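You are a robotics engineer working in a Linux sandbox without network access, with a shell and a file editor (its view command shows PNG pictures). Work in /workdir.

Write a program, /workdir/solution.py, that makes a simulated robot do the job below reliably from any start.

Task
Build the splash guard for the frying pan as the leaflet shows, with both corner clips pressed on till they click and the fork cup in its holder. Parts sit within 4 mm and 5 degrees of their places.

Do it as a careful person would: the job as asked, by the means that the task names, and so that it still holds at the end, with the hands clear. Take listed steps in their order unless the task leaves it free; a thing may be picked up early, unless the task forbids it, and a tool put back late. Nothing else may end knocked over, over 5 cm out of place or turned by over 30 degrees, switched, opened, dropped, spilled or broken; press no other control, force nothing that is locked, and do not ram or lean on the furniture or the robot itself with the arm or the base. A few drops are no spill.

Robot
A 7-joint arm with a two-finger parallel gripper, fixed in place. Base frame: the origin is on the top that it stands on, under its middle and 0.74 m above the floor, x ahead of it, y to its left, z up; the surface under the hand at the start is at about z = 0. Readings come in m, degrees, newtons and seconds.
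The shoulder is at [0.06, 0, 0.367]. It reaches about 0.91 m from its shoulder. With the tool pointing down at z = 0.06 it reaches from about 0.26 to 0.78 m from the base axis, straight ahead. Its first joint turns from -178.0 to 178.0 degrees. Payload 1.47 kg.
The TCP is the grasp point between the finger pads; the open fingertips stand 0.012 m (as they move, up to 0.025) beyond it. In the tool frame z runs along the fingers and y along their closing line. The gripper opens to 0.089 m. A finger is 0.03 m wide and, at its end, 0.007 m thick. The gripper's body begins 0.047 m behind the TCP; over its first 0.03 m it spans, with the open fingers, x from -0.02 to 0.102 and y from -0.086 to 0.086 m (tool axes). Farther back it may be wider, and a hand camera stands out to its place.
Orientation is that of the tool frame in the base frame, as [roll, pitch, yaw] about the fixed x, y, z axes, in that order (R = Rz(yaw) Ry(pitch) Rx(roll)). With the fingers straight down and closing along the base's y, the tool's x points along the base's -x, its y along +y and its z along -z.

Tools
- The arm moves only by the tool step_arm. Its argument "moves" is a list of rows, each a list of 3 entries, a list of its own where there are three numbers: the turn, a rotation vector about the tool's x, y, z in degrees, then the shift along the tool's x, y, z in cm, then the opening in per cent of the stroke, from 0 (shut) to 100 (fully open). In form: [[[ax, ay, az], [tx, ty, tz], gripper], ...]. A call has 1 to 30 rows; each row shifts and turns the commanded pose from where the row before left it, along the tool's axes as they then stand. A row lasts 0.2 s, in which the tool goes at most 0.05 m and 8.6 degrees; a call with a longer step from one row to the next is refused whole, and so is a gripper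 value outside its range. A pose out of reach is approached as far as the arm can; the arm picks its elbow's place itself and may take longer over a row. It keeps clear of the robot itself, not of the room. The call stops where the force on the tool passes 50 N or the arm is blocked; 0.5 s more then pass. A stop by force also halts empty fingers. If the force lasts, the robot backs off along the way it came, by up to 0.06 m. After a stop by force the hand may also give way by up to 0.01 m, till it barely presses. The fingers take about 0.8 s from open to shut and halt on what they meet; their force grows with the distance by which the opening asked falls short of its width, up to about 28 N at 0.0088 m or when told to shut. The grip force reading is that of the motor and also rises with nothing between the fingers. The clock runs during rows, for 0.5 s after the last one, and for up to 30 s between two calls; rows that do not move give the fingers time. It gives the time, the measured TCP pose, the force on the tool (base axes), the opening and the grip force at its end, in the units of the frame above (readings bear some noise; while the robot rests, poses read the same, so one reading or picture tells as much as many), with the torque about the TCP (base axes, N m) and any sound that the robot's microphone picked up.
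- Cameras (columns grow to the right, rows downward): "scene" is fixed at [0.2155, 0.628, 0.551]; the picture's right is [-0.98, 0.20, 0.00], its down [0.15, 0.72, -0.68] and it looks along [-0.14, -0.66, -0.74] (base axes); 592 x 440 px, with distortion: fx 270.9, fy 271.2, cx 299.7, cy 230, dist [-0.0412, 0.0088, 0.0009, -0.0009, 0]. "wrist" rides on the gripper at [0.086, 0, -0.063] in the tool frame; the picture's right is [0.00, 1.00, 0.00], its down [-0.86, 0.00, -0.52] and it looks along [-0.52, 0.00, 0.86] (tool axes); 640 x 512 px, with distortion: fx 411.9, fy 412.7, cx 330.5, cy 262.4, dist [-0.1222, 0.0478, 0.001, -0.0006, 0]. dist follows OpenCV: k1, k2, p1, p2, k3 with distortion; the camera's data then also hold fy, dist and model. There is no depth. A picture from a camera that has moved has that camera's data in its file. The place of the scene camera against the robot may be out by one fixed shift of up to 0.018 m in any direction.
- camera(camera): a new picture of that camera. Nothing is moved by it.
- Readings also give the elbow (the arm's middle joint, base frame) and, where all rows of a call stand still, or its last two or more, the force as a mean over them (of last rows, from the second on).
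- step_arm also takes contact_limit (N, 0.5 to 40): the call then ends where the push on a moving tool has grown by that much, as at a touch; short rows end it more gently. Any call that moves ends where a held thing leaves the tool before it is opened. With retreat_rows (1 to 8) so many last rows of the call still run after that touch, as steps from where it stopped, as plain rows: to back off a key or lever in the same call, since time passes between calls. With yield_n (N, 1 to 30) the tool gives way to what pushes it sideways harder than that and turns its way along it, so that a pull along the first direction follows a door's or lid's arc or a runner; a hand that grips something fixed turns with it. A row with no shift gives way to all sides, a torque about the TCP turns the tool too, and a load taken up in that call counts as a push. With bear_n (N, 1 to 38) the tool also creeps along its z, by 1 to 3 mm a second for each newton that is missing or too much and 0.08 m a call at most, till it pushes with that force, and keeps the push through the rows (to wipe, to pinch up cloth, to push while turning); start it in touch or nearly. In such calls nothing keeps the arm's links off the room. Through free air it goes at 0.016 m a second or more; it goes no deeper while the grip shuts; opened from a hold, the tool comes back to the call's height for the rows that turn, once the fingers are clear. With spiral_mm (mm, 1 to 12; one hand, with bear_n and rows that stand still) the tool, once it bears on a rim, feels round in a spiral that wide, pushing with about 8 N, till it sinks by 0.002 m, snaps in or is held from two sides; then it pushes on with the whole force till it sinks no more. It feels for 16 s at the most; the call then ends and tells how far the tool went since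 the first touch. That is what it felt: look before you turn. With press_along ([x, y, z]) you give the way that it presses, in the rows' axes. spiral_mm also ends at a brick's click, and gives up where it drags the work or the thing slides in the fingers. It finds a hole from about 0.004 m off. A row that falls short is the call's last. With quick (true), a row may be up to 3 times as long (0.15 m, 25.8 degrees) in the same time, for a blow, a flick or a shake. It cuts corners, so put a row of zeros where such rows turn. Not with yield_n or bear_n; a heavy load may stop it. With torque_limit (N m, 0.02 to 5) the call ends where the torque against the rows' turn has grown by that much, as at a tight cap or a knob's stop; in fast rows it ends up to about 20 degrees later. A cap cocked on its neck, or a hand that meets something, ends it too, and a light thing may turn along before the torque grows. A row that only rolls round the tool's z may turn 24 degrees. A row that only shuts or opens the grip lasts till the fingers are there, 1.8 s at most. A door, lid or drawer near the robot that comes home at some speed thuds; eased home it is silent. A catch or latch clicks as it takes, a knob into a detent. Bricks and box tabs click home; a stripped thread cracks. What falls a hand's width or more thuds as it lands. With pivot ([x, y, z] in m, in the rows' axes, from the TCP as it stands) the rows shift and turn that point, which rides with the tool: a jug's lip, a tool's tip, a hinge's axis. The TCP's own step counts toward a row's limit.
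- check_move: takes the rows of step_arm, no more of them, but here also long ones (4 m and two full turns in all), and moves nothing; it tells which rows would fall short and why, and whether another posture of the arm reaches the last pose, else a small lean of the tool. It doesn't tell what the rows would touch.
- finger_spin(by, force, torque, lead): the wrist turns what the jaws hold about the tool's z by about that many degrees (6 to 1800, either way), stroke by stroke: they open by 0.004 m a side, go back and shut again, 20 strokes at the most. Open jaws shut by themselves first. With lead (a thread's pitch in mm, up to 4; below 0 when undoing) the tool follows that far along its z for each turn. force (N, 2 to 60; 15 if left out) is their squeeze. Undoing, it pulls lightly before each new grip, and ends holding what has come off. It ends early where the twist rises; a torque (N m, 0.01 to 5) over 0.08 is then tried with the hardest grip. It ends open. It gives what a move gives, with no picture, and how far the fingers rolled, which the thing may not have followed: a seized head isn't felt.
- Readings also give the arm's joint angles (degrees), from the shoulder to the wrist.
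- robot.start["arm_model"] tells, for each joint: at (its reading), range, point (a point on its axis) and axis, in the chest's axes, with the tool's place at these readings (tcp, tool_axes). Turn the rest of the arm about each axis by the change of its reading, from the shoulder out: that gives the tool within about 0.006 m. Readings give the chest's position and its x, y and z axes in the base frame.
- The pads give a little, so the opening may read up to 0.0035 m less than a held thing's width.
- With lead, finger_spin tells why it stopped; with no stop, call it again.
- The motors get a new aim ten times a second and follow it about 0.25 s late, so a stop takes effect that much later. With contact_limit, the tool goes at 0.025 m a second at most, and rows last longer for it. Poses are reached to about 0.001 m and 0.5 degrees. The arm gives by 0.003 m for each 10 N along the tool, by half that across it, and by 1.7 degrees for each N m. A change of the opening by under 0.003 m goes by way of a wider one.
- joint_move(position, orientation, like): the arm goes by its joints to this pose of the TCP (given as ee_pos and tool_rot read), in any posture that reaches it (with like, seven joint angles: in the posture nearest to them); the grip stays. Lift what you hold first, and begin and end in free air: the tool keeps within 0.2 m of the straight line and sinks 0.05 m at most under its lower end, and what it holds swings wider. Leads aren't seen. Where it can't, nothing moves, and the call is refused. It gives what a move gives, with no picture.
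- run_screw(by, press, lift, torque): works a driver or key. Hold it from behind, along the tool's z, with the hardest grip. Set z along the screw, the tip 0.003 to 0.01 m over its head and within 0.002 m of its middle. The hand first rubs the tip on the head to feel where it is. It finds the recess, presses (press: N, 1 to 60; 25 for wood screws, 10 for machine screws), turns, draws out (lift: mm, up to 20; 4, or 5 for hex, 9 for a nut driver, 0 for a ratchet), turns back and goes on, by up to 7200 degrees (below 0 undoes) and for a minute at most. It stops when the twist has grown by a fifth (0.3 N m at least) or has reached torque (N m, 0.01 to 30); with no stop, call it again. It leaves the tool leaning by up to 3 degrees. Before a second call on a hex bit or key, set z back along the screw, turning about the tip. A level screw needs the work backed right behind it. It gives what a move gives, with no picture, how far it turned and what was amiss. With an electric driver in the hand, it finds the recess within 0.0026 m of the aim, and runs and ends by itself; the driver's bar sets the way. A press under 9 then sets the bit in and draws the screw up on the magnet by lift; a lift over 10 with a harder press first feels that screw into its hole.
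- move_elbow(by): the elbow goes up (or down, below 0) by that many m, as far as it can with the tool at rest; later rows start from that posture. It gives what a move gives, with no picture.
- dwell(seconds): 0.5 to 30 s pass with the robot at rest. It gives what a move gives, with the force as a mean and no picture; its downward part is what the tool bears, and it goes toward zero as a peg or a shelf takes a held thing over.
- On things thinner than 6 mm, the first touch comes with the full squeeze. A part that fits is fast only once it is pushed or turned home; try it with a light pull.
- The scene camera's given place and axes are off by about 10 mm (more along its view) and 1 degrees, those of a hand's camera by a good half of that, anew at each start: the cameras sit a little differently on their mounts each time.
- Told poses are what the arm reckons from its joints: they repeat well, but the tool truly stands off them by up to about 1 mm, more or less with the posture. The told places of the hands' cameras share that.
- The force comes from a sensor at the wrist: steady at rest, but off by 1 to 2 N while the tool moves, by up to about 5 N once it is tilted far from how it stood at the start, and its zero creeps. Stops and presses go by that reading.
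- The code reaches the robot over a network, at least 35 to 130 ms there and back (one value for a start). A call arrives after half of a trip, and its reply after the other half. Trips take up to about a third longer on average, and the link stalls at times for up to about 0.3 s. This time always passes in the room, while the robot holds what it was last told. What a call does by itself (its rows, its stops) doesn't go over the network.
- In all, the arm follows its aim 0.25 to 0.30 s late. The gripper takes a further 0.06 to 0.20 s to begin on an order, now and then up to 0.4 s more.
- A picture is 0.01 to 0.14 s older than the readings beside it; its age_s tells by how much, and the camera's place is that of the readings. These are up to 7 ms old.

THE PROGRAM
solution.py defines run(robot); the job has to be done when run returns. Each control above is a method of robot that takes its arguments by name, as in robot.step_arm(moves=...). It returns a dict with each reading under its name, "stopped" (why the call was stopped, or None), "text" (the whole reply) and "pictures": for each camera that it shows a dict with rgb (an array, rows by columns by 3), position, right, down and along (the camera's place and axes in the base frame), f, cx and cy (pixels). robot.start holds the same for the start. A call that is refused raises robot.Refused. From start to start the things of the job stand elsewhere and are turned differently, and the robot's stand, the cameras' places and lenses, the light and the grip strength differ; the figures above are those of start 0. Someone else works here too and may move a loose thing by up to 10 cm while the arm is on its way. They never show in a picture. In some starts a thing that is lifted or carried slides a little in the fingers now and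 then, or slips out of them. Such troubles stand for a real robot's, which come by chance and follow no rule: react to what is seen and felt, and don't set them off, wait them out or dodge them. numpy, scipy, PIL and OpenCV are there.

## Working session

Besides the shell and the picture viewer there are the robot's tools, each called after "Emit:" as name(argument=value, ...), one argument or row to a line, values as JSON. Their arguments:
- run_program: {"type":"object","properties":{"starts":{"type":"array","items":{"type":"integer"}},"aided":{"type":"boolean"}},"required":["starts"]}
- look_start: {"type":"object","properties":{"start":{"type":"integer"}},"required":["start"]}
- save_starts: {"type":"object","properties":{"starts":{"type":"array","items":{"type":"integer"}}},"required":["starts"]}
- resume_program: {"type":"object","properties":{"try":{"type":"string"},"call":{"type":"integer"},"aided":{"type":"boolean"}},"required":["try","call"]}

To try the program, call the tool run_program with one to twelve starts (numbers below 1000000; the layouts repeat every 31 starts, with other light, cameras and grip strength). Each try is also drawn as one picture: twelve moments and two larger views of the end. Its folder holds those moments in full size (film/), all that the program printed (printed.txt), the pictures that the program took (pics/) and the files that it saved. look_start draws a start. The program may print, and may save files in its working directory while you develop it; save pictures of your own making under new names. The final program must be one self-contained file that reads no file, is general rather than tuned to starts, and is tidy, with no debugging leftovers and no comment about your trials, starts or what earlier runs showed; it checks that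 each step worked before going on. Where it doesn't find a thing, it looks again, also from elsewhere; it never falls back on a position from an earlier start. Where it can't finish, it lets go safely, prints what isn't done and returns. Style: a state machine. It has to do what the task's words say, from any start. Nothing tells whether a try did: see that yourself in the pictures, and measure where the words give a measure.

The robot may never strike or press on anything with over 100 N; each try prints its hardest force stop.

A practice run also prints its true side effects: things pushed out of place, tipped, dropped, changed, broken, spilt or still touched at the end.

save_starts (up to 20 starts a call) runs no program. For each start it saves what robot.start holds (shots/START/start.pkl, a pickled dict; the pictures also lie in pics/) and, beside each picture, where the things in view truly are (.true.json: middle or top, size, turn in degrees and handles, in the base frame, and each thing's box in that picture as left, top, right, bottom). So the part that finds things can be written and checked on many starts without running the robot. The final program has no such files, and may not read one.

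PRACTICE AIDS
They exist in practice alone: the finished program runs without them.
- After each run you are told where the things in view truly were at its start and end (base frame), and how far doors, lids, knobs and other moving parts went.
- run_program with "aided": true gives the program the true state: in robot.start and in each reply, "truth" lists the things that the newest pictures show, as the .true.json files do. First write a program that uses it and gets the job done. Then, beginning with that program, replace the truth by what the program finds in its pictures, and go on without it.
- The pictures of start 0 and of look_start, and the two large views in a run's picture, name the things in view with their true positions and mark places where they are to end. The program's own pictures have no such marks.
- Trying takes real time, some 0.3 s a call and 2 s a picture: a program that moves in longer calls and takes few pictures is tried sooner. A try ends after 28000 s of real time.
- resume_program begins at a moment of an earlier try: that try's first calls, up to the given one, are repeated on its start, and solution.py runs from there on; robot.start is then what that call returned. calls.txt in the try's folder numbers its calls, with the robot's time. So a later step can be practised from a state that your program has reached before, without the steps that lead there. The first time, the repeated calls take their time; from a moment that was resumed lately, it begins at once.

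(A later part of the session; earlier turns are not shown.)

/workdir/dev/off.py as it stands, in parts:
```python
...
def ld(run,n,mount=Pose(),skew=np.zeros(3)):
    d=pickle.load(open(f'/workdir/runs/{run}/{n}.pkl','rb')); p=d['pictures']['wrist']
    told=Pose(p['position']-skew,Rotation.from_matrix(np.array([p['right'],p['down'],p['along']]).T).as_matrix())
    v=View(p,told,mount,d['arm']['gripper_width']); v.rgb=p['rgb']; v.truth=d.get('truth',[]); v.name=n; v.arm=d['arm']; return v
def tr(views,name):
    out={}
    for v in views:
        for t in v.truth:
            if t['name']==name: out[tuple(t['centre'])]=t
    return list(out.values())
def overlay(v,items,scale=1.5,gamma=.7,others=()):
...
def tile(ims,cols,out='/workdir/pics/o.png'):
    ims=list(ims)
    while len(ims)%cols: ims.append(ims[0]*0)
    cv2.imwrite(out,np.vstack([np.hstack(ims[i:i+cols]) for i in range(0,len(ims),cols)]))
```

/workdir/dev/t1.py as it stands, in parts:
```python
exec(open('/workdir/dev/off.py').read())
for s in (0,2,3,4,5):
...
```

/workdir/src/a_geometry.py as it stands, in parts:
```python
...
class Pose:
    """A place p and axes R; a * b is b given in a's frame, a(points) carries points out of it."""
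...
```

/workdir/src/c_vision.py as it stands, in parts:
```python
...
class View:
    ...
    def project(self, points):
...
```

Emit:
run_program(
  starts=[14,27,20,23,6,7,12,3,11,25,10,21],
  aided=true,
)

```text
start 14: the program ran to its end; ended at 70 s after 43 calls; force stops 0; side effects: none; picture: runs/010_start14/film.png
truly, at the start (base frame, m): splash guard foot middle [0.31, 0.227, 0.033], turned -104.0 degrees; wide guard panel middle [0.329, -0.139, 0.083], turned 2.0 degrees; guard wing middle [0.327, -0.084, 0.083], turned -178.0 degrees; guard wing middle [0.325, -0.029, 0.083], turned -178.0 degrees; fork cup middle [0.161, 0.548, 0.024], turned -90.0 degrees; corner clip middle [0.375, 0.476, 0.02], turned 83.0 degrees; corner clip middle [0.471, 0.564, 0.012], turned -28.0 degrees; splash guard leaflet middle [-0.037, 0.473, 0.133], turned 73.0 degrees; teal clip board middle [0.32, 0.508, 0.004], turned 90.0 degrees
truly, at the end (base frame, m): splash guard foot middle [0.31, 0.227, 0.033], turned -104.0 degrees; wide guard panel middle [0.329, -0.139, 0.083], turned 2.0 degrees; guard wing middle [0.327, -0.084, 0.083], turned -178.0 degrees; guard wing middle [0.325, -0.029, 0.083], turned -178.0 degrees; fork cup middle [0.161, 0.548, 0.024], turned -90.0 degrees; corner clip middle [0.375, 0.476, 0.02], turned 83.0 degrees; corner clip middle [0.471, 0.564, 0.012], turned -28.0 degrees
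v00 6.4 [0.4296, 0.2597, 0.3702] [179.9, -10.0, 0.0] [ 35.3 -10.8   2.4 123.6  -6.6  59.5  40.7] 6.4
v01 9.8 [0.3234, 0.1506, 0.3469] [180.0, -10.1, -79.8] [ 33.8 -30.4   2.3 141.3  -8.3  73.6 118.2] 4.4
v02 13.3 [0.3852, 0.5504, 0.3698] [-179.8, -9.9, -30.1] [ 62.5  36.1   1.1  59.9 -10.6  84.5  94.5] 5.0
v03 18.4 [0.1233, 0.5945, 0.3421] [-179.9, -9.9, 150.1] [ 78.9  21.8   2.   87.1   9.2  67.9 -72.5] 6.2
v04 21.6 [0.2327, 0.227, 0.3471] [179.9, -10.1, -179.9] [  47.6  -32.    -0.7  141.9    7.3   77.  -135.2] 4.1
v05 25.2 [0.3098, 0.3044, 0.3474] [180.0, -10.0, 90.2] [ 46.1 -21.    1.  136.6   8.5  57.4 -47.2] 4.9
v06 28.2 [0.3401, 0.0003, 0.3757] [179.9, -9.9, 89.9] [  -7.8  -39.1   -0.2  142.9   10.    77.7 -100.1] 4.0
v07 31.8 [0.4172, -0.0705, 0.3943] [-179.9, -10.0, 0.1] [-12.1 -30.4  -0.2 136.7   2.3  63.9 -13.3] 5.1
v08 36.8 [0.2998, 0.616, 0.3536] [180.0, -25.0, 69.9] [68.  19.3  0.7 96.9  0.4 38.9 -1.5] 5.8
v09 42.8 [0.1614, 0.5028, 0.2543] [180.0, -9.9, -90.1] [ 79.3  19.6   0.1 102.2  -2.   67.9 170.4] 6.4
v10 48.2 [0.1609, 0.5931, 0.254] [-179.9, -9.9, 89.7] [ 77.7  22.4   2.4 102.8   1.3  45.2 -10.7] 5.7
v11 51.9 [0.116, 0.548, 0.2542] [-180.0, -9.9, 179.8] [  76.6   20.6    4.5  102.6    9.6   58.8 -104.1] 3.9
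v12 57.5 [0.2058, 0.5474, 0.2543] [179.7, -10.0, 0.2] [ 78.3  21.1   0.2 102.5 -12.1  55.2  85.2] 6.4
through [0.389 0.49  0.546] None [0.389, 0.5395, 0.4558]

start 27: the program ran to its end; ended at 62 s after 41 calls; force stops 0; side effects: none; picture: runs/010_start27/film.png
truly, at the start (base frame, m): splash guard foot middle [0.364, 0.169, 0.033], turned 85.0 degrees; wide guard panel middle [0.378, -0.181, 0.083], turned 3.0 degrees; guard wing middle [0.375, -0.126, 0.083], turned -177.0 degrees; guard wing middle [0.373, -0.071, 0.083], turned -177.0 degrees; fork cup middle [0.22, 0.5, 0.024], turned 87.0 degrees; corner clip middle [0.529, 0.231, 0.012], turned 37.0 degrees; corner clip middle [0.423, 0.563, 0.012], turned 43.0 degrees; slotted panel board middle [0.375, -0.129, 0.019], turned 93.0 degrees
truly, at the end (base frame, m): splash guard foot middle [0.364, 0.169, 0.033], turned 85.0 degrees; wide guard panel middle [0.378, -0.181, 0.083], turned 3.0 degrees; guard wing middle [0.375, -0.126, 0.083], turned -177.0 degrees; guard wing middle [0.373, -0.071, 0.083], turned -177.0 degrees; fork cup middle [0.22, 0.5, 0.024], turned 87.0 degrees; corner clip middle [0.529, 0.231, 0.012], turned 37.0 degrees; corner clip middle [0.423, 0.563, 0.012], turned 43.0 degrees; teal clip board middle [0.375, 0.453, 0.004], turned 87.0 degrees; splash guard leaflet middle [0.006, 0.445, 0.133], turned 88.0 degrees
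v00 7.0 [0.4287, 0.2605, 0.3704] [179.9, -9.8, 0.2] [ 39.9 -10.8  -1.8 123.5  -7.5  59.8  41.2] 8.1
v01 10.4 [0.3775, 0.0924, 0.3478] [179.9, -9.8, -79.9] [ 20.7 -26.6   1.6 138.9  -9.4  70.1 105.4] 4.9
v02 14.1 [0.3861, 0.5505, 0.3704] [-180.0, -10.0, -30.1] [ 62.6  36.4   0.9  59.4 -10.5  84.9  94.4] 6.3
v03 19.6 [0.1238, 0.5941, 0.342] [-179.9, -9.7, 149.9] [ 79.6  21.7   1.3  87.3   9.3  67.9 -72.4] 7.8
v04 23.1 [0.287, 0.1688, 0.3473] [-180.0, -10.1, -179.9] [  33.2  -30.8   -0.8  140.8    5.1   78.6 -148.9] 5.0
v05 27.0 [0.3639, 0.2462, 0.3478] [179.8, -10.0, 90.2] [ 33.9 -20.5   0.9 135.7   9.7  59.2 -60.1] 5.5
v06 29.9 [0.3403, -0.0, 0.3761] [-179.9, -9.9, 89.8] [  -7.7  -38.9   -0.2  142.7    9.9   77.8 -100. ] 4.3
v07 33.8 [0.4177, -0.0701, 0.3942] [179.9, -10.0, 0.1] [-11.8 -30.4  -0.4 136.7   2.   63.9 -12.9] 5.0
v08 39.9 [0.3011, 0.6158, 0.3538] [179.9, -25.1, 70.2] [67.5 19.3  1.1 96.8  0.4 38.9 -1.9] 6.9
v09 46.1 [0.22, 0.4547, 0.2547] [179.9, -9.9, -90.0] [ 71.3  13.8   0.7 110.5  -3.5  65.3 163.7] 6.7
v10 51.8 [0.2202, 0.5449, 0.2543] [180.0, -10.0, 90.2] [ 71.3  16.6   1.6 111.    3.7  42.9 -19.9] 6.6
v11 55.8 [0.1748, 0.5004, 0.2545] [-179.8, -10.1, -180.0] [  69.9   14.8    3.8  110.5   10.2   58.2 -112.1] 4.9
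v12 61.8 [0.2653, 0.4999, 0.2543] [179.8, -10.0, 0.1] [ 71.8  15.5  -0.9 110.8 -11.9  51.2  78.1] 5.9

start 20: the program ran to its end; ended at 38 s after 29 calls; force stops 0; side effects: none; picture: runs/010_start20/film.png
truly, at the start (base frame, m): splash guard foot middle [0.35, 0.278, 0.033], turned 90.0 degrees; wide guard panel middle [0.363, -0.075, 0.083], turned -1.0 degrees; guard wing middle [0.364, -0.02, 0.083], turned 179.0 degrees; guard wing middle [0.366, 0.035, 0.083], turned 179.0 degrees; fork cup middle [0.245, 0.56, 0.046], turned 19.0 degrees; corner clip middle [0.499, 0.194, 0.012], turned 5.0 degrees; corner clip middle [0.269, 0.724, 0.012], turned -71.0 degrees; splash guard leaflet middle [0.002, 0.515, 0.133], turned 79.0 degrees; teal clip board middle [0.375, 0.555, 0.004], turned 97.0 degrees
truly, at the end (base frame, m): splash guard foot middle [0.35, 0.278, 0.033], turned 90.0 degrees; wide guard panel middle [0.363, -0.075, 0.083], turned -1.0 degrees; guard wing middle [0.364, -0.02, 0.083], turned 179.0 degrees; guard wing middle [0.366, 0.035, 0.083], turned 179.0 degrees; fork cup middle [0.245, 0.56, 0.046], turned 19.0 degrees; corner clip middle [0.269, 0.724, 0.012], turned -71.0 degrees; teal clip board middle [0.375, 0.555, 0.004], turned 97.0 degrees; splash guard leaflet middle [0.002, 0.515, 0.133], turned 79.0 degrees
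v00 6.0 [0.4291, 0.2595, 0.37] [179.8, -9.9, 0.0] [ 40.  -10.8  -2.  123.6  -7.6  59.7  41.5] 7.0
v01 9.6 [0.3631, 0.2019, 0.3468] [-179.9, -10.1, -79.8] [ 39.5 -17.4  -0.4 130.9  -9.5  71.6 122.3] 4.7
v02 13.0 [0.3857, 0.5504, 0.3705] [-179.8, -10.2, -30.0] [ 62.6  36.2   1.1  59.8 -10.9  84.6  94.5] 6.2
v03 18.3 [0.124, 0.5941, 0.3426] [-179.9, -9.9, 149.9] [ 80.   21.6   0.7  87.4   9.8  67.8 -72.8] 7.7
v04 21.6 [0.2727, 0.2782, 0.3473] [-179.9, -9.9, -180.0] [  47.5  -18.5    0.4  131.4    7.7   74.  -134.7] 4.9
v05 25.3 [0.3504, 0.3554, 0.3473] [-179.8, -9.9, 90.1] [ 44.4  -8.1   3.4 124.5   8.7  56.7 -46.7] 5.6
v06 28.5 [0.3401, 0.0003, 0.3757] [-179.9, -9.9, 89.9] [  -7.9  -39.    -0.1  142.8   10.    77.8 -100.1] 4.1
v07 32.2 [0.4172, -0.0704, 0.3948] [-179.9, -9.9, 0.1] [-11.9 -30.4  -0.4 136.6   2.2  64.1 -13.2] 4.8
v08 38.2 [0.3003, 0.6163, 0.3537] [-179.9, -25.0, 69.7] [67.9 19.4  0.8 96.6  0.6 39.  -1.6] 6.3

start 23: the program ran to its end; ended at 42 s after 31 calls; force stops 0; side effects: none; picture: runs/010_start23/film.png
truly, at the start (base frame, m): splash guard foot middle [0.306, 0.279, 0.033], turned 90.0 degrees; wide guard panel middle [0.326, -0.063, 0.083], turned -3.0 degrees; guard wing middle [0.329, -0.008, 0.083], turned 177.0 degrees; guard wing middle [0.332, 0.047, 0.083], turned 177.0 degrees; fork cup middle [0.408, 0.646, 0.046], turned 156.0 degrees; corner clip middle [0.467, 0.564, 0.012], turned -110.0 degrees; corner clip middle [0.452, 0.217, 0.012], turned 4.0 degrees; slotted panel board middle [0.329, -0.01, 0.019], turned 87.0 degrees
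truly, at the end (base frame, m): splash guard foot middle [0.306, 0.279, 0.033], turned 90.0 degrees; fork cup middle [0.408, 0.646, 0.046], turned 156.0 degrees; corner clip middle [0.467, 0.564, 0.012], turned -110.0 degrees; teal clip board middle [0.327, 0.564, 0.004], turned 85.0 degrees
v00 9.2 [0.4288, 0.2599, 0.3705] [180.0, -10.2, 0.1] [ 36.4 -11.    1.5 123.9  -6.9  59.3  40.9] 8.8
v01 12.9 [0.32, 0.2024, 0.3473] [179.9, -10.1, -80.0] [ 40.7 -23.7   2.5 136.   -7.7  73.4 125.5] 5.3
v02 16.6 [0.3859, 0.5506, 0.3699] [180.0, -10.1, -30.0] [ 62.9  36.4   0.5  59.4 -10.4  84.8  94.3] 4.0
v03 21.9 [0.1242, 0.5942, 0.342] [-179.9, -10.2, 149.9] [ 80.3  21.7   0.1  87.4  10.3  67.7 -73.2] 5.9
v04 25.2 [0.2287, 0.2789, 0.347] [-180.0, -10.1, 179.9] [  53.3  -24.1    0.   136.3    8.4   74.1 -129.3] 4.5
v05 29.0 [0.306, 0.3567, 0.3469] [-179.8, -9.9, 90.1] [ 50.5 -13.4   1.9 129.9   8.   56.  -41.7] 5.3
v06 32.2 [0.3398, 0.0002, 0.3753] [179.8, -9.9, 90.0] [  -7.8  -39.3   -0.2  143.1    9.9   77.5 -100.1] 4.1
v07 36.0 [0.4176, -0.0701, 0.3944] [179.9, -9.9, 0.2] [-12.1 -30.3  -0.2 136.6   2.1  64.  -13.1] 5.0
v08 42.1 [0.3001, 0.6162, 0.3537] [-179.8, -25.1, 69.9] [67.9 19.3  0.8 96.8  0.8 38.8 -1.9] 7.6

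start 6: the program ran to its end; ended at 40 s after 31 calls; force stops 0; side effects: none; picture: runs/010_start6/film.png
truly, at the start (base frame, m): splash guard foot middle [0.248, 0.272, 0.033], turned -85.0 degrees; wide guard panel middle [0.304, -0.091, 0.083], turned -2.0 degrees; guard wing middle [0.306, -0.036, 0.083], turned 178.0 degrees; guard wing middle [0.308, 0.019, 0.083], turned 178.0 degrees; fork cup middle [0.137, 0.676, 0.043], turned -89.0 degrees; corner clip middle [0.324, 0.766, 0.012], turned 18.0 degrees; corner clip middle [0.45, 0.374, 0.012], turned -25.0 degrees; slotted panel board middle [0.306, -0.039, 0.019], turned 88.0 degrees
truly, at the end (base frame, m): splash guard foot middle [0.248, 0.272, 0.033], turned -85.0 degrees; wide guard panel middle [0.304, -0.091, 0.083], turned -2.0 degrees; guard wing middle [0.308, 0.019, 0.083], turned 178.0 degrees; fork cup middle [0.137, 0.676, 0.043], turned -89.0 degrees; corner clip middle [0.324, 0.766, 0.012], turned 18.0 degrees; teal clip board middle [0.331, 0.545, 0.004], turned 92.0 degrees; splash guard leaflet middle [-0.052, 0.52, 0.133], turned 93.0 degrees
v00 9.0 [0.4288, 0.26, 0.3698] [179.8, -10.1, 0.0] [ 35.6 -10.9   2.3 123.8  -6.9  59.4  41. ] 7.1
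v01 12.8 [0.261, 0.1958, 0.3472] [-180.0, -10.0, -80.1] [ 47.1 -33.5   2.8 143.   -6.3  76.9 131.2] 5.5
v02 16.5 [0.386, 0.5506, 0.3704] [-179.9, -9.7, -30.1] [63.1 36.4 -0.2 59.4 -9.7 84.8 94. ] 4.8
v03 21.8 [0.1234, 0.5938, 0.342] [179.8, -10.1, 150.1] [ 79.4  21.4   1.4  87.9   9.6  67.2 -72.8] 7.0
v04 24.9 [0.1707, 0.2719, 0.3475] [179.9, -10.0, 179.9] [  61.2  -32.3   -0.1  142.5    9.1   74.7 -121.6] 5.1
v05 28.7 [0.2478, 0.3486, 0.3477] [-179.8, -9.9, 90.0] [ 57.7 -21.3   1.3 137.1   6.9  56.  -34.6] 5.8
v06 32.0 [0.3396, 0.0003, 0.3756] [179.9, -9.8, 90.2] [  -7.6  -39.2   -0.2  143.     9.8   77.7 -100.1] 5.4
v07 35.8 [0.4178, -0.0697, 0.3946] [179.9, -9.9, 0.2] [-12.2 -30.4  -0.1 136.6   2.3  64.  -13.3] 7.1
v08 40.2 [0.2986, 0.6171, 0.3539] [179.9, -24.9, 70.1] [67.9 19.4  0.9 96.6  0.3 39.1 -1.6] 6.3

start 7: the program ran to its end; ended at 54 s after 31 calls; force stops 0; side effects: none; picture: runs/010_start7/film.png
truly, at the start (base frame, m): splash guard foot middle [0.296, 0.332, 0.033], turned 89.0 degrees; wide guard panel middle [0.345, -0.045, 0.083], turned 8.0 degrees; guard wing middle [0.337, 0.009, 0.083], turned -172.0 degrees; guard wing middle [0.33, 0.064, 0.083], turned -172.0 degrees; fork cup middle [0.347, 0.734, 0.043], turned -38.0 degrees; corner clip middle [0.455, 0.352, 0.012], turned -86.0 degrees; corner clip middle [0.446, 0.548, 0.012], turned 139.0 degrees; teal clip board middle [0.294, 0.604, 0.004], turned 88.0 degrees; splash guard leaflet middle [-0.066, 0.543, 0.133], turned 99.0 degrees
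truly, at the end (base frame, m): splash guard foot middle [0.296, 0.332, 0.033], turned 89.0 degrees; wide guard panel middle [0.345, -0.045, 0.083], turned 8.0 degrees; guard wing middle [0.337, 0.009, 0.083], turned -172.0 degrees; guard wing middle [0.33, 0.064, 0.083], turned -172.0 degrees; fork cup middle [0.347, 0.734, 0.043], turned -38.0 degrees; corner clip middle [0.455, 0.352, 0.012], turned -86.0 degrees; corner clip middle [0.446, 0.548, 0.012], turned 139.0 degrees
v00 6.2 [0.4291, 0.26, 0.3702] [179.9, -10.1, 0.1] [ 37.9 -10.9   0.  123.7  -7.3  59.5  41.1] 6.5
v01 10.3 [0.3093, 0.256, 0.3476] [179.9, -10.2, -80.1] [ 47.2 -17.1   3.  130.2  -7.2  73.8 132.5] 5.4
v02 13.9 [0.3858, 0.5503, 0.3704] [179.9, -10.0, -30.0] [ 62.6  36.5   0.8  59.2 -10.5  85.1  94.3] 4.9
v03 19.4 [0.1236, 0.5941, 0.342] [-179.7, -10.0, 149.8] [ 79.7  21.8   0.9  87.2   9.9  68.  -72.7] 7.3
v04 22.8 [0.2185, 0.3322, 0.3476] [-180.0, -10.1, 179.9] [  60.2  -16.4   -0.8  129.8    8.9   71.9 -123.6] 5.6
v05 26.7 [0.2961, 0.4093, 0.3468] [-180.0, -9.8, 90.2] [ 55.1  -6.2   2.6 122.8   6.8  55.3 -35.9] 6.1
v06 30.3 [0.3396, 0.0003, 0.3761] [179.9, -10.0, 89.8] [  -7.7  -39.3   -0.3  143.    10.    77.7 -100. ] 5.4
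v07 34.3 [0.4174, -0.0695, 0.3938] [179.9, -10.1, 0.0] [-12.  -30.5  -0.2 136.9   2.1  63.8 -12.9] 7.5
v08 40.7 [0.3002, 0.6162, 0.3533] [180.0, -25.0, 69.9] [67.5 19.3  1.3 96.8  0.1 38.9 -1.4] 8.2
through [0.396 0.496 0.543] None [0.3949, 0.5379, 0.4519]

start 12: the program ran to its end; ended at 37 s after 29 calls; force stops 0; side effects: none; picture: runs/010_start12/film.png
truly, at the start (base frame, m): splash guard foot middle [0.308, 0.264, 0.033], turned 89.0 degrees; wide guard panel middle [0.325, -0.084, 0.083], turned 1.0 degrees; guard wing middle [0.324, -0.029, 0.083], turned -179.0 degrees; guard wing middle [0.323, 0.026, 0.083], turned -179.0 degrees; fork cup middle [0.233, 0.766, 0.043], turned -85.0 degrees; corner clip middle [0.464, 0.282, 0.012], turned -175.0 degrees; corner clip middle [0.477, 0.469, 0.012], turned -173.0 degrees; teal clip board middle [0.319, 0.547, 0.004], turned 96.0 degrees
truly, at the end (base frame, m): splash guard foot middle [0.308, 0.264, 0.033], turned 89.0 degrees; wide guard panel middle [0.325, -0.084, 0.083], turned 1.0 degrees; guard wing middle [0.324, -0.029, 0.083], turned -179.0 degrees; guard wing middle [0.323, 0.026, 0.083], turned -179.0 degrees; fork cup middle [0.233, 0.766, 0.043], turned -85.0 degrees; corner clip middle [0.464, 0.282, 0.012], turned -175.0 degrees; corner clip middle [0.477, 0.469, 0.012], turned -173.0 degrees; teal clip board middle [0.319, 0.547, 0.004], turned 96.0 degrees
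v00 6.6 [0.429, 0.2597, 0.3705] [179.9, -10.2, 0.0] [ 33.4 -11.1   4.2 123.9  -6.3  59.2  40.4] 7.0
v01 10.1 [0.3215, 0.1872, 0.3475] [-179.9, -10.2, -80.0] [ 38.7 -25.7   2.6 137.6  -8.   73.4 123.5] 4.6
v02 13.5 [0.3857, 0.5503, 0.3703] [179.9, -9.8, -30.0] [ 62.7  36.5   0.7  59.2 -10.2  85.1  94.2] 5.2
v03 18.7 [0.1237, 0.5941, 0.3422] [179.9, -10.1, 149.9] [ 80.1  21.5   0.5  87.7  10.   67.5 -72.9] 6.1
v04 21.8 [0.2305, 0.2637, 0.3476] [179.9, -9.9, -179.9] [  51.6  -26.5   -0.1  138.     8.1   74.8 -131.1] 4.0
v05 25.5 [0.3081, 0.3412, 0.3473] [180.0, -9.8, 90.0] [ 50.1 -15.5   1.  131.8   7.8  56.3 -42.9] 4.8
v06 28.5 [0.34, -0.0001, 0.376] [179.9, -9.9, 89.9] [  -7.7  -39.2   -0.2  142.9    9.9   77.7 -100.1] 3.9
v07 32.1 [0.4174, -0.0698, 0.3943] [179.9, -9.9, 0.1] [-11.6 -30.4  -0.5 136.7   1.9  64.  -12.8] 4.7
v08 37.3 [0.2992, 0.6161, 0.3542] [180.0, -25.0, 69.8] [67.7 19.2  1.1 96.8  0.3 39.  -1.4] 5.8

start 3: the program ran to its end; ended at 41 s after 29 calls; force stops 0; side effects: none; picture: runs/010_start3/film.png
truly, at the start (base frame, m): splash guard foot middle [0.264, 0.189, 0.033], turned 92.0 degrees; wide guard panel middle [0.274, -0.183, 0.083], turned 3.0 degrees; guard wing middle [0.271, -0.128, 0.083], turned -177.0 degrees; guard wing middle [0.269, -0.073, 0.083], turned -177.0 degrees; fork cup middle [0.427, 0.48, 0.043], turned 38.0 degrees; corner clip middle [0.105, 0.367, 0.012], turned -148.0 degrees; corner clip middle [0.412, 0.373, 0.012], turned 107.0 degrees; slotted panel board middle [0.271, -0.131, 0.019], turned 93.0 degrees
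truly, at the end (base frame, m): splash guard foot middle [0.264, 0.189, 0.033], turned 92.0 degrees; wide guard panel middle [0.274, -0.183, 0.083], turned 3.0 degrees; guard wing middle [0.271, -0.128, 0.083], turned -177.0 degrees; guard wing middle [0.269, -0.073, 0.083], turned -177.0 degrees; fork cup middle [0.427, 0.48, 0.043], turned 38.0 degrees; corner clip middle [0.105, 0.367, 0.012], turned -148.0 degrees; corner clip middle [0.412, 0.373, 0.012], turned 107.0 degrees; teal clip board middle [0.27, 0.458, 0.004], turned 90.0 degrees
v00 7.0 [0.429, 0.2598, 0.3702] [-180.0, -10.3, -0.1] [ 39.5 -11.1  -1.4 124.   -7.7  59.2  41.7] 7.2
v01 10.8 [0.2773, 0.1129, 0.3473] [180.0, -10.2, -79.9] [ 33.1 -43.9   2.3 149.6  -7.8  78.7 116.5] 4.9
v02 14.7 [0.3856, 0.5507, 0.3701] [179.9, -10.1, -29.9] [ 62.2  36.5   1.6  59.2 -11.   85.1  94.4] 5.5
v03 20.1 [0.1239, 0.594, 0.3425] [179.8, -9.7, 149.9] [ 79.3  21.5   1.6  87.6   9.2  67.5 -72.4] 7.1
v04 23.6 [0.1869, 0.1891, 0.3474] [-179.9, -10.0, 179.7] [  49.3  -45.6   -0.6  150.     7.1   82.3 -132.2] 5.6
v05 27.6 [0.2639, 0.2661, 0.3478] [180.0, -9.9, 89.9] [ 48.8 -33.7  -0.2 146.    7.4  60.4 -44.6] 6.1
v06 30.9 [0.3401, 0.0001, 0.3758] [-179.9, -10.0, 90.0] [  -7.8  -39.    -0.2  142.8   10.    77.9 -100.3] 5.3
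v07 34.8 [0.4172, -0.0703, 0.3945] [179.9, -10.1, 0.0] [-12.  -30.6  -0.2 136.8   2.1  63.9 -13. ] 7.2
v08 40.5 [0.299, 0.616, 0.353] [179.8, -25.0, 69.8] [67.6 19.2  1.2 97.  -0.2 38.8 -0.9] 7.2

start 11: the program ran to its end; ended at 40 s after 29 calls; force stops 0; side effects: none; picture: runs/010_start11/film.png
truly, at the start (base frame, m): splash guard foot middle [0.355, 0.229, 0.033], turned -1.0 degrees; wide guard panel middle [0.355, -0.105, 0.083], turned -12.0 degrees; guard wing middle [0.366, -0.051, 0.083], turned 168.0 degrees; guard wing middle [0.377, 0.003, 0.083], turned 168.0 degrees; fork cup middle [0.436, 0.628, 0.043], turned 127.0 degrees; corner clip middle [0.394, 0.451, 0.02], turned 73.0 degrees; corner clip middle [0.518, 0.44, 0.012], turned -104.0 degrees; splash guard leaflet middle [0.017, 0.484, 0.133], turned 88.0 degrees; teal clip board middle [0.346, 0.492, 0.004], turned 80.0 degrees
truly, at the end (base frame, m): splash guard foot middle [0.355, 0.229, 0.033], turned -1.0 degrees; fork cup middle [0.436, 0.628, 0.043], turned 127.0 degrees; corner clip middle [0.394, 0.451, 0.02], turned 73.0 degrees; corner clip middle [0.518, 0.44, 0.012], turned -104.0 degrees; teal clip board middle [0.346, 0.492, 0.004], turned 80.0 degrees; splash guard leaflet middle [0.017, 0.484, 0.133], turned 88.0 degrees
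v00 6.1 [0.4291, 0.26, 0.3699] [-180.0, -9.8, 0.3] [ 38.6 -10.8  -0.7 123.6  -7.1  59.6  40.8] 7.5
v01 9.6 [0.3682, 0.1526, 0.3473] [-179.9, -9.9, -80.0] [ 28.6 -22.6   3.2 135.4  -8.5  70.8 114.5] 4.3
v02 13.9 [0.3855, 0.55, 0.3703] [179.8, -10.0, -30.1] [ 62.8  36.6   0.6  59.  -10.4  85.3  94.3] 6.4
v03 19.3 [0.124, 0.5933, 0.3427] [-179.9, -10.0, 149.9] [ 79.3  21.5   1.5  87.5   9.5  67.8 -72.6] 8.2
v04 22.6 [0.2783, 0.2283, 0.3476] [179.9, -9.9, -179.8] [  42.1  -24.9   -0.5  136.6    6.6   75.8 -140.5] 5.0
v05 26.5 [0.3553, 0.3059, 0.348] [-180.0, -9.9, 90.0] [ 39.9 -14.2   2.4 130.3   9.4  57.6 -52.3] 5.9
v06 30.3 [0.3402, 0.0004, 0.3758] [-179.9, -9.8, 89.9] [  -7.8  -38.9   -0.1  142.8    9.9   77.8 -100. ] 4.5
v07 34.1 [0.4182, -0.0698, 0.3947] [-179.9, -10.0, 0.1] [-11.9 -30.4  -0.4 136.6   2.3  63.9 -13.2] 4.9
v08 40.1 [0.3009, 0.6162, 0.3541] [180.0, -24.8, 69.9] [67.4 19.5  1.3 96.3  0.2 39.4 -1.5] 6.5

start 25: the program ran to its end; ended at 39 s after 29 calls; force stops 0; side effects: none; picture: runs/010_start25/film.png
truly, at the start (base frame, m): splash guard foot middle [0.277, 0.23, 0.033], turned -78.0 degrees; wide guard panel middle [0.305, -0.128, 0.083], turned 1.0 degrees; guard wing middle [0.303, -0.073, 0.083], turned -179.0 degrees; guard wing middle [0.302, -0.018, 0.083], turned -179.0 degrees; fork cup middle [0.193, 0.51, 0.043], turned 178.0 degrees; corner clip middle [0.471, 0.172, 0.012], turned 12.0 degrees; corner clip middle [0.408, 0.547, 0.02], turned 86.0 degrees; teal clip board middle [0.347, 0.526, 0.004], turned 79.0 degrees; slotted panel board middle [0.304, -0.076, 0.019], turned 91.0 degrees
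truly, at the end (base frame, m): splash guard foot middle [0.277, 0.23, 0.033], turned -78.0 degrees; fork cup middle [0.193, 0.51, 0.043], turned 178.0 degrees; corner clip middle [0.408, 0.547, 0.02], turned 86.0 degrees; teal clip board middle [0.347, 0.526, 0.004], turned 79.0 degrees
v00 7.4 [0.429, 0.2602, 0.3701] [179.8, -10.2, 0.2] [ 36.8 -10.9   1.1 123.8  -7.2  59.3  41. ] 8.4
v01 11.1 [0.2903, 0.1537, 0.3475] [-179.8, -9.9, -80.2] [ 37.7 -35.9   2.5 144.8  -7.5  76.  122. ] 4.7
v02 15.0 [0.386, 0.5506, 0.3705] [180.0, -10.0, -30.2] [ 62.5  36.4   1.   59.3 -10.6  84.9  94.5] 6.0
v03 20.4 [0.124, 0.5938, 0.3423] [-179.9, -10.0, 150.0] [ 79.7  21.6   0.9  87.4   9.8  67.8 -72.9] 8.3
v04 23.7 [0.1996, 0.2303, 0.3469] [-179.9, -10.1, 179.8] [  52.6  -36.2   -0.5  144.8    7.8   77.8 -129.7] 4.4
v05 27.5 [0.2767, 0.3075, 0.3473] [-179.7, -10.0, 90.0] [ 50.8 -24.9   0.6 139.8   7.9  57.7 -42.5] 5.5
v06 30.7 [0.3399, -0.0, 0.3758] [180.0, -9.9, 90.1] [  -7.8  -39.    -0.2  142.8    9.9   77.8 -100.3] 4.2
v07 34.5 [0.4172, -0.07, 0.3946] [-180.0, -10.0, 0.3] [-11.8 -30.4  -0.4 136.7   2.1  64.  -13.2] 5.6
v08 38.9 [0.2987, 0.617, 0.3535] [-179.9, -24.9, 69.8] [68.5 19.4  0.3 96.6  0.8 39.1 -1.6] 5.7

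start 10: the program ran to its end; ended at 39 s after 29 calls; force stops 0; side effects: none; picture: runs/010_start10/film.png
truly, at the start (base frame, m): splash guard foot middle [0.3, 0.328, 0.033], turned 90.0 degrees; wide guard panel middle [0.309, -0.047, 0.083], turned -7.0 degrees; guard wing middle [0.315, 0.008, 0.083], turned 173.0 degrees; guard wing middle [0.321, 0.063, 0.083], turned 173.0 degrees; fork cup middle [0.19, 0.74, 0.043], turned 137.0 degrees; corner clip middle [0.463, 0.425, 0.012], turned 47.0 degrees; corner clip middle [0.478, 0.5, 0.012], turned -92.0 degrees; slotted panel board middle [0.315, 0.006, 0.019], turned 83.0 degrees
truly, at the end (base frame, m): splash guard foot middle [0.3, 0.328, 0.033], turned 90.0 degrees; wide guard panel middle [0.309, -0.047, 0.083], turned -7.0 degrees; guard wing middle [0.315, 0.008, 0.083], turned 173.0 degrees; guard wing middle [0.321, 0.063, 0.083], turned 173.0 degrees; fork cup middle [0.19, 0.74, 0.043], turned 137.0 degrees; corner clip middle [0.463, 0.425, 0.012], turned 47.0 degrees; corner clip middle [0.478, 0.5, 0.012], turned -92.0 degrees; teal clip board middle [0.292, 0.614, 0.004], turned 104.0 degrees
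v00 6.3 [0.4284, 0.2601, 0.3705] [179.9, -10.0, 0.2] [ 38.5 -11.   -0.5 123.7  -7.3  59.6  41.1] 7.0
v01 10.3 [0.3133, 0.2516, 0.3474] [-179.8, -10.1, -80.0] [ 46.4 -17.5   3.  130.6  -7.4  73.3 131.7] 5.3
v02 13.9 [0.3857, 0.5504, 0.3704] [179.9, -10.0, -30.1] [ 62.   36.6   1.9  59.1 -11.1  85.2  94.7] 4.3
v03 19.2 [0.1236, 0.5944, 0.3421] [-180.0, -10.0, 150.0] [ 78.8  21.7   2.1  87.3   9.3  67.7 -72.6] 5.7
v04 22.3 [0.2225, 0.3281, 0.3471] [-179.9, -9.8, -179.9] [  58.   -16.7    0.5  130.1    8.9   72.1 -124.7] 3.8
v05 26.1 [0.3002, 0.4054, 0.3468] [-179.7, -10.0, 89.9] [ 53.5  -6.4   3.4 123.1   7.4  55.3 -36.9] 5.0
v06 29.4 [0.3398, 0.0007, 0.3757] [-179.9, -10.0, 90.2] [  -7.7  -39.    -0.3  142.8   10.    77.9 -100.3] 4.5
v07 33.2 [0.4174, -0.0697, 0.3943] [179.9, -10.0, 0.2] [-11.9 -30.5  -0.2 136.7   2.1  63.9 -13.1] 4.6
v08 38.4 [0.3006, 0.6159, 0.3536] [-180.0, -24.8, 69.8] [68.  19.4  0.6 96.6  0.4 39.2 -1.4] 5.7

start 21: the program ran to its end; ended at 37 s after 29 calls; force stops 0; side effects: none; picture: runs/010_start21/film.png
truly, at the start (base frame, m): splash guard foot middle [0.352, 0.298, 0.033], turned -17.0 degrees; wide guard panel middle [0.323, -0.013, 0.083], turned 0.0 degrees; guard wing middle [0.323, 0.042, 0.083], turned -180.0 degrees; guard wing middle [0.323, 0.097, 0.083], turned -180.0 degrees; fork cup middle [0.453, 0.592, 0.043], turned -133.0 degrees; corner clip middle [0.328, 0.502, 0.012], turned 90.0 degrees; corner clip middle [0.44, 0.711, 0.012], turned 176.0 degrees; teal clip board middle [0.298, 0.61, 0.004], turned 95.0 degrees; splash guard leaflet middle [-0.032, 0.575, 0.133], turned 95.0 degrees
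truly, at the end (base frame, m): splash guard foot middle [0.352, 0.298, 0.033], turned -17.0 degrees; wide guard panel middle [0.323, -0.013, 0.083], turned 0.0 degrees; guard wing middle [0.323, 0.042, 0.083], turned -180.0 degrees; guard wing middle [0.323, 0.097, 0.083], turned -180.0 degrees; fork cup middle [0.453, 0.592, 0.043], turned -133.0 degrees; corner clip middle [0.328, 0.502, 0.012], turned 90.0 degrees; corner clip middle [0.44, 0.711, 0.012], turned 176.0 degrees; teal clip board middle [0.298, 0.61, 0.004], turned 95.0 degrees; splash guard leaflet middle [-0.032, 0.575, 0.133], turned 95.0 degrees
v00 5.9 [0.4292, 0.2601, 0.37] [-179.9, -10.1, 0.0] [ 34.3 -11.    3.3 123.8  -6.3  59.2  40.5] 5.5
v01 9.5 [0.3651, 0.2219, 0.3475] [179.8, -10.0, -79.7] [ 38.8 -14.4   2.  128.   -8.5  71.9 123.6] 4.5
v02 12.8 [0.3856, 0.5504, 0.3704] [179.9, -10.2, -29.8] [ 62.6  36.5   1.1  59.2 -10.8  85.1  94.3] 5.1
v03 18.1 [0.1234, 0.5941, 0.3424] [-179.9, -10.1, 150.1] [ 78.1  21.6   2.9  87.5   9.1  67.7 -72.5] 6.6
v04 21.4 [0.2743, 0.2982, 0.3474] [179.8, -9.9, 180.0] [  49.8  -15.5   -0.1  128.8    8.    73.2 -133. ] 5.0
v05 25.0 [0.3518, 0.3757, 0.3477] [-179.9, -9.8, 90.2] [ 41.5  -5.1   7.8 121.2   8.6  56.7 -45.2] 6.0
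v06 28.1 [0.3397, 0.0005, 0.3757] [-179.9, -9.9, 89.8] [  -7.7  -39.1   -0.2  142.9    9.9   77.8 -100. ] 4.5
v07 31.8 [0.4172, -0.0704, 0.3944] [-179.9, -10.2, 0.1] [-12.  -30.6  -0.4 136.9   2.4  63.8 -13.4] 6.3
v08 37.0 [0.2996, 0.6156, 0.3534] [-179.7, -24.9, 69.7] [68.  19.2  0.7 96.9  0.9 39.  -1.7] 7.8
```

```bash
cd /workdir && python3 - <<'E'
p='/workdir/dev/off.py'; s=open(p).read()
s=s.replace("p=d['pictures']['wrist']\n","p=d['pictures']['wrist']; skew=d.get('skew',skew)\n    if mount is None: mount=Pose(*d['mount'])\n").replace("v.name=n;","v.name=n; v.tag=d.get('tag');")
open(p,'w').write(s)
exec(s)
V=[ld('010_start14',n) for n in 'v02 v03 v09 v10'.split()]+[ld('010_start27',n) for n in 'v02 v08 v09 v10'.split()]
tile([overlay(v,[],scale=.78) for v in V],4)
print(tr(V[:4],'fork cup'),tr(V[4:],'fork cup'),tr(V[:4],'splash guard leaflet'))
E
```

```text
[{'name': 'fork cup', 'centre': [0.161, 0.548, 0.024], 'size': [0.048, 0.048, 0.085], 'yaw': -90.0, 'tilt': 90, 'foot_top_z': [-0.01, 0.057]}] [{'name': 'fork cup', 'centre': [0.22, 0.5, 0.024], 'size': [0.048, 0.048, 0.085], 'yaw': 87.0, 'tilt': 90, 'foot_top_z': [-0.005, 0.052]}] [{'name': 'splash guard leaflet', 'centre': [-0.037, 0.473, 0.133], 'size': [0.42, 0.193, 0.265], 'yaw': 73.0, 'tilt': 0, 'foot_top_z': [0.0, 0.265]}]
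```

View /workdir/pics/o.png

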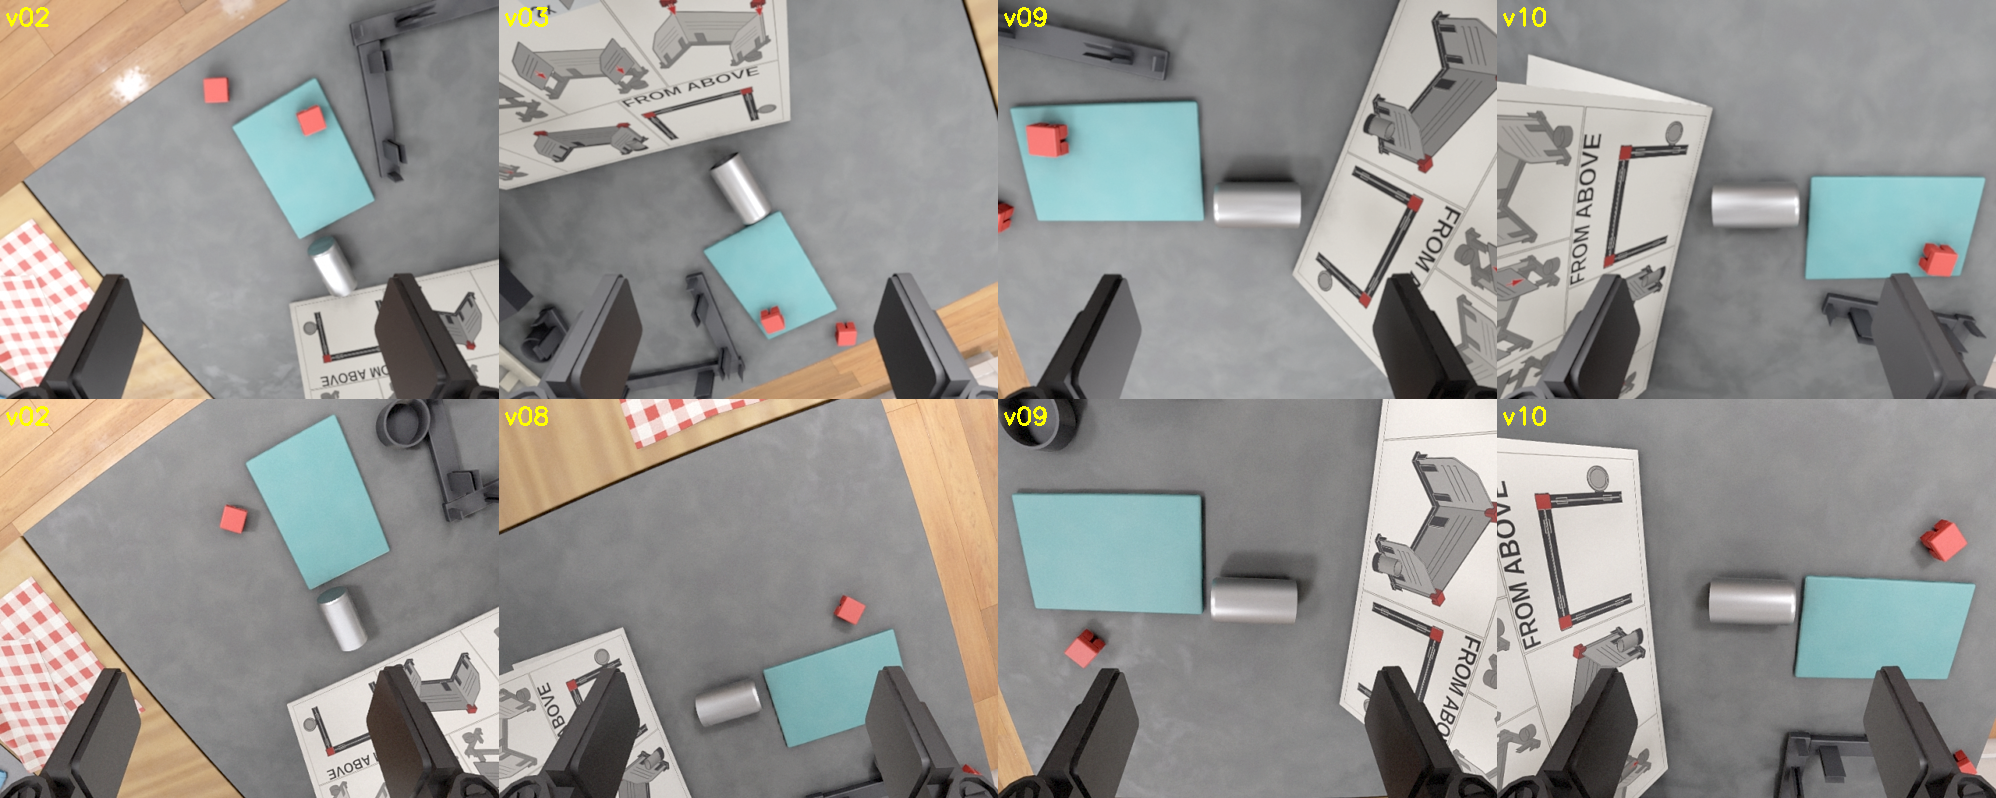

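```bash
cd /workdir && python3 - <<'E'
exec(open('/workdir/dev/off.py').read())
ims=[]
for run,c in (('010_start14',[.161,.548,.024]),('010_start27',[.22,.5,.024])):
    for n in 'v00 v02 v03 v04 v11 v12'.split():
        v=ld(run,n); u=v.project(np.array(c)).astype(int); im=cv2.getRectSubPix(v.rgb[:,:,::-1].copy(),(150,150),(float(u[0]),float(u[1])))
        ims.append(cv2.resize(im,None,fx=2,fy=2,interpolation=cv2.INTER_CUBIC))
tile(ims,6)
E
```

```text
(no output)
```

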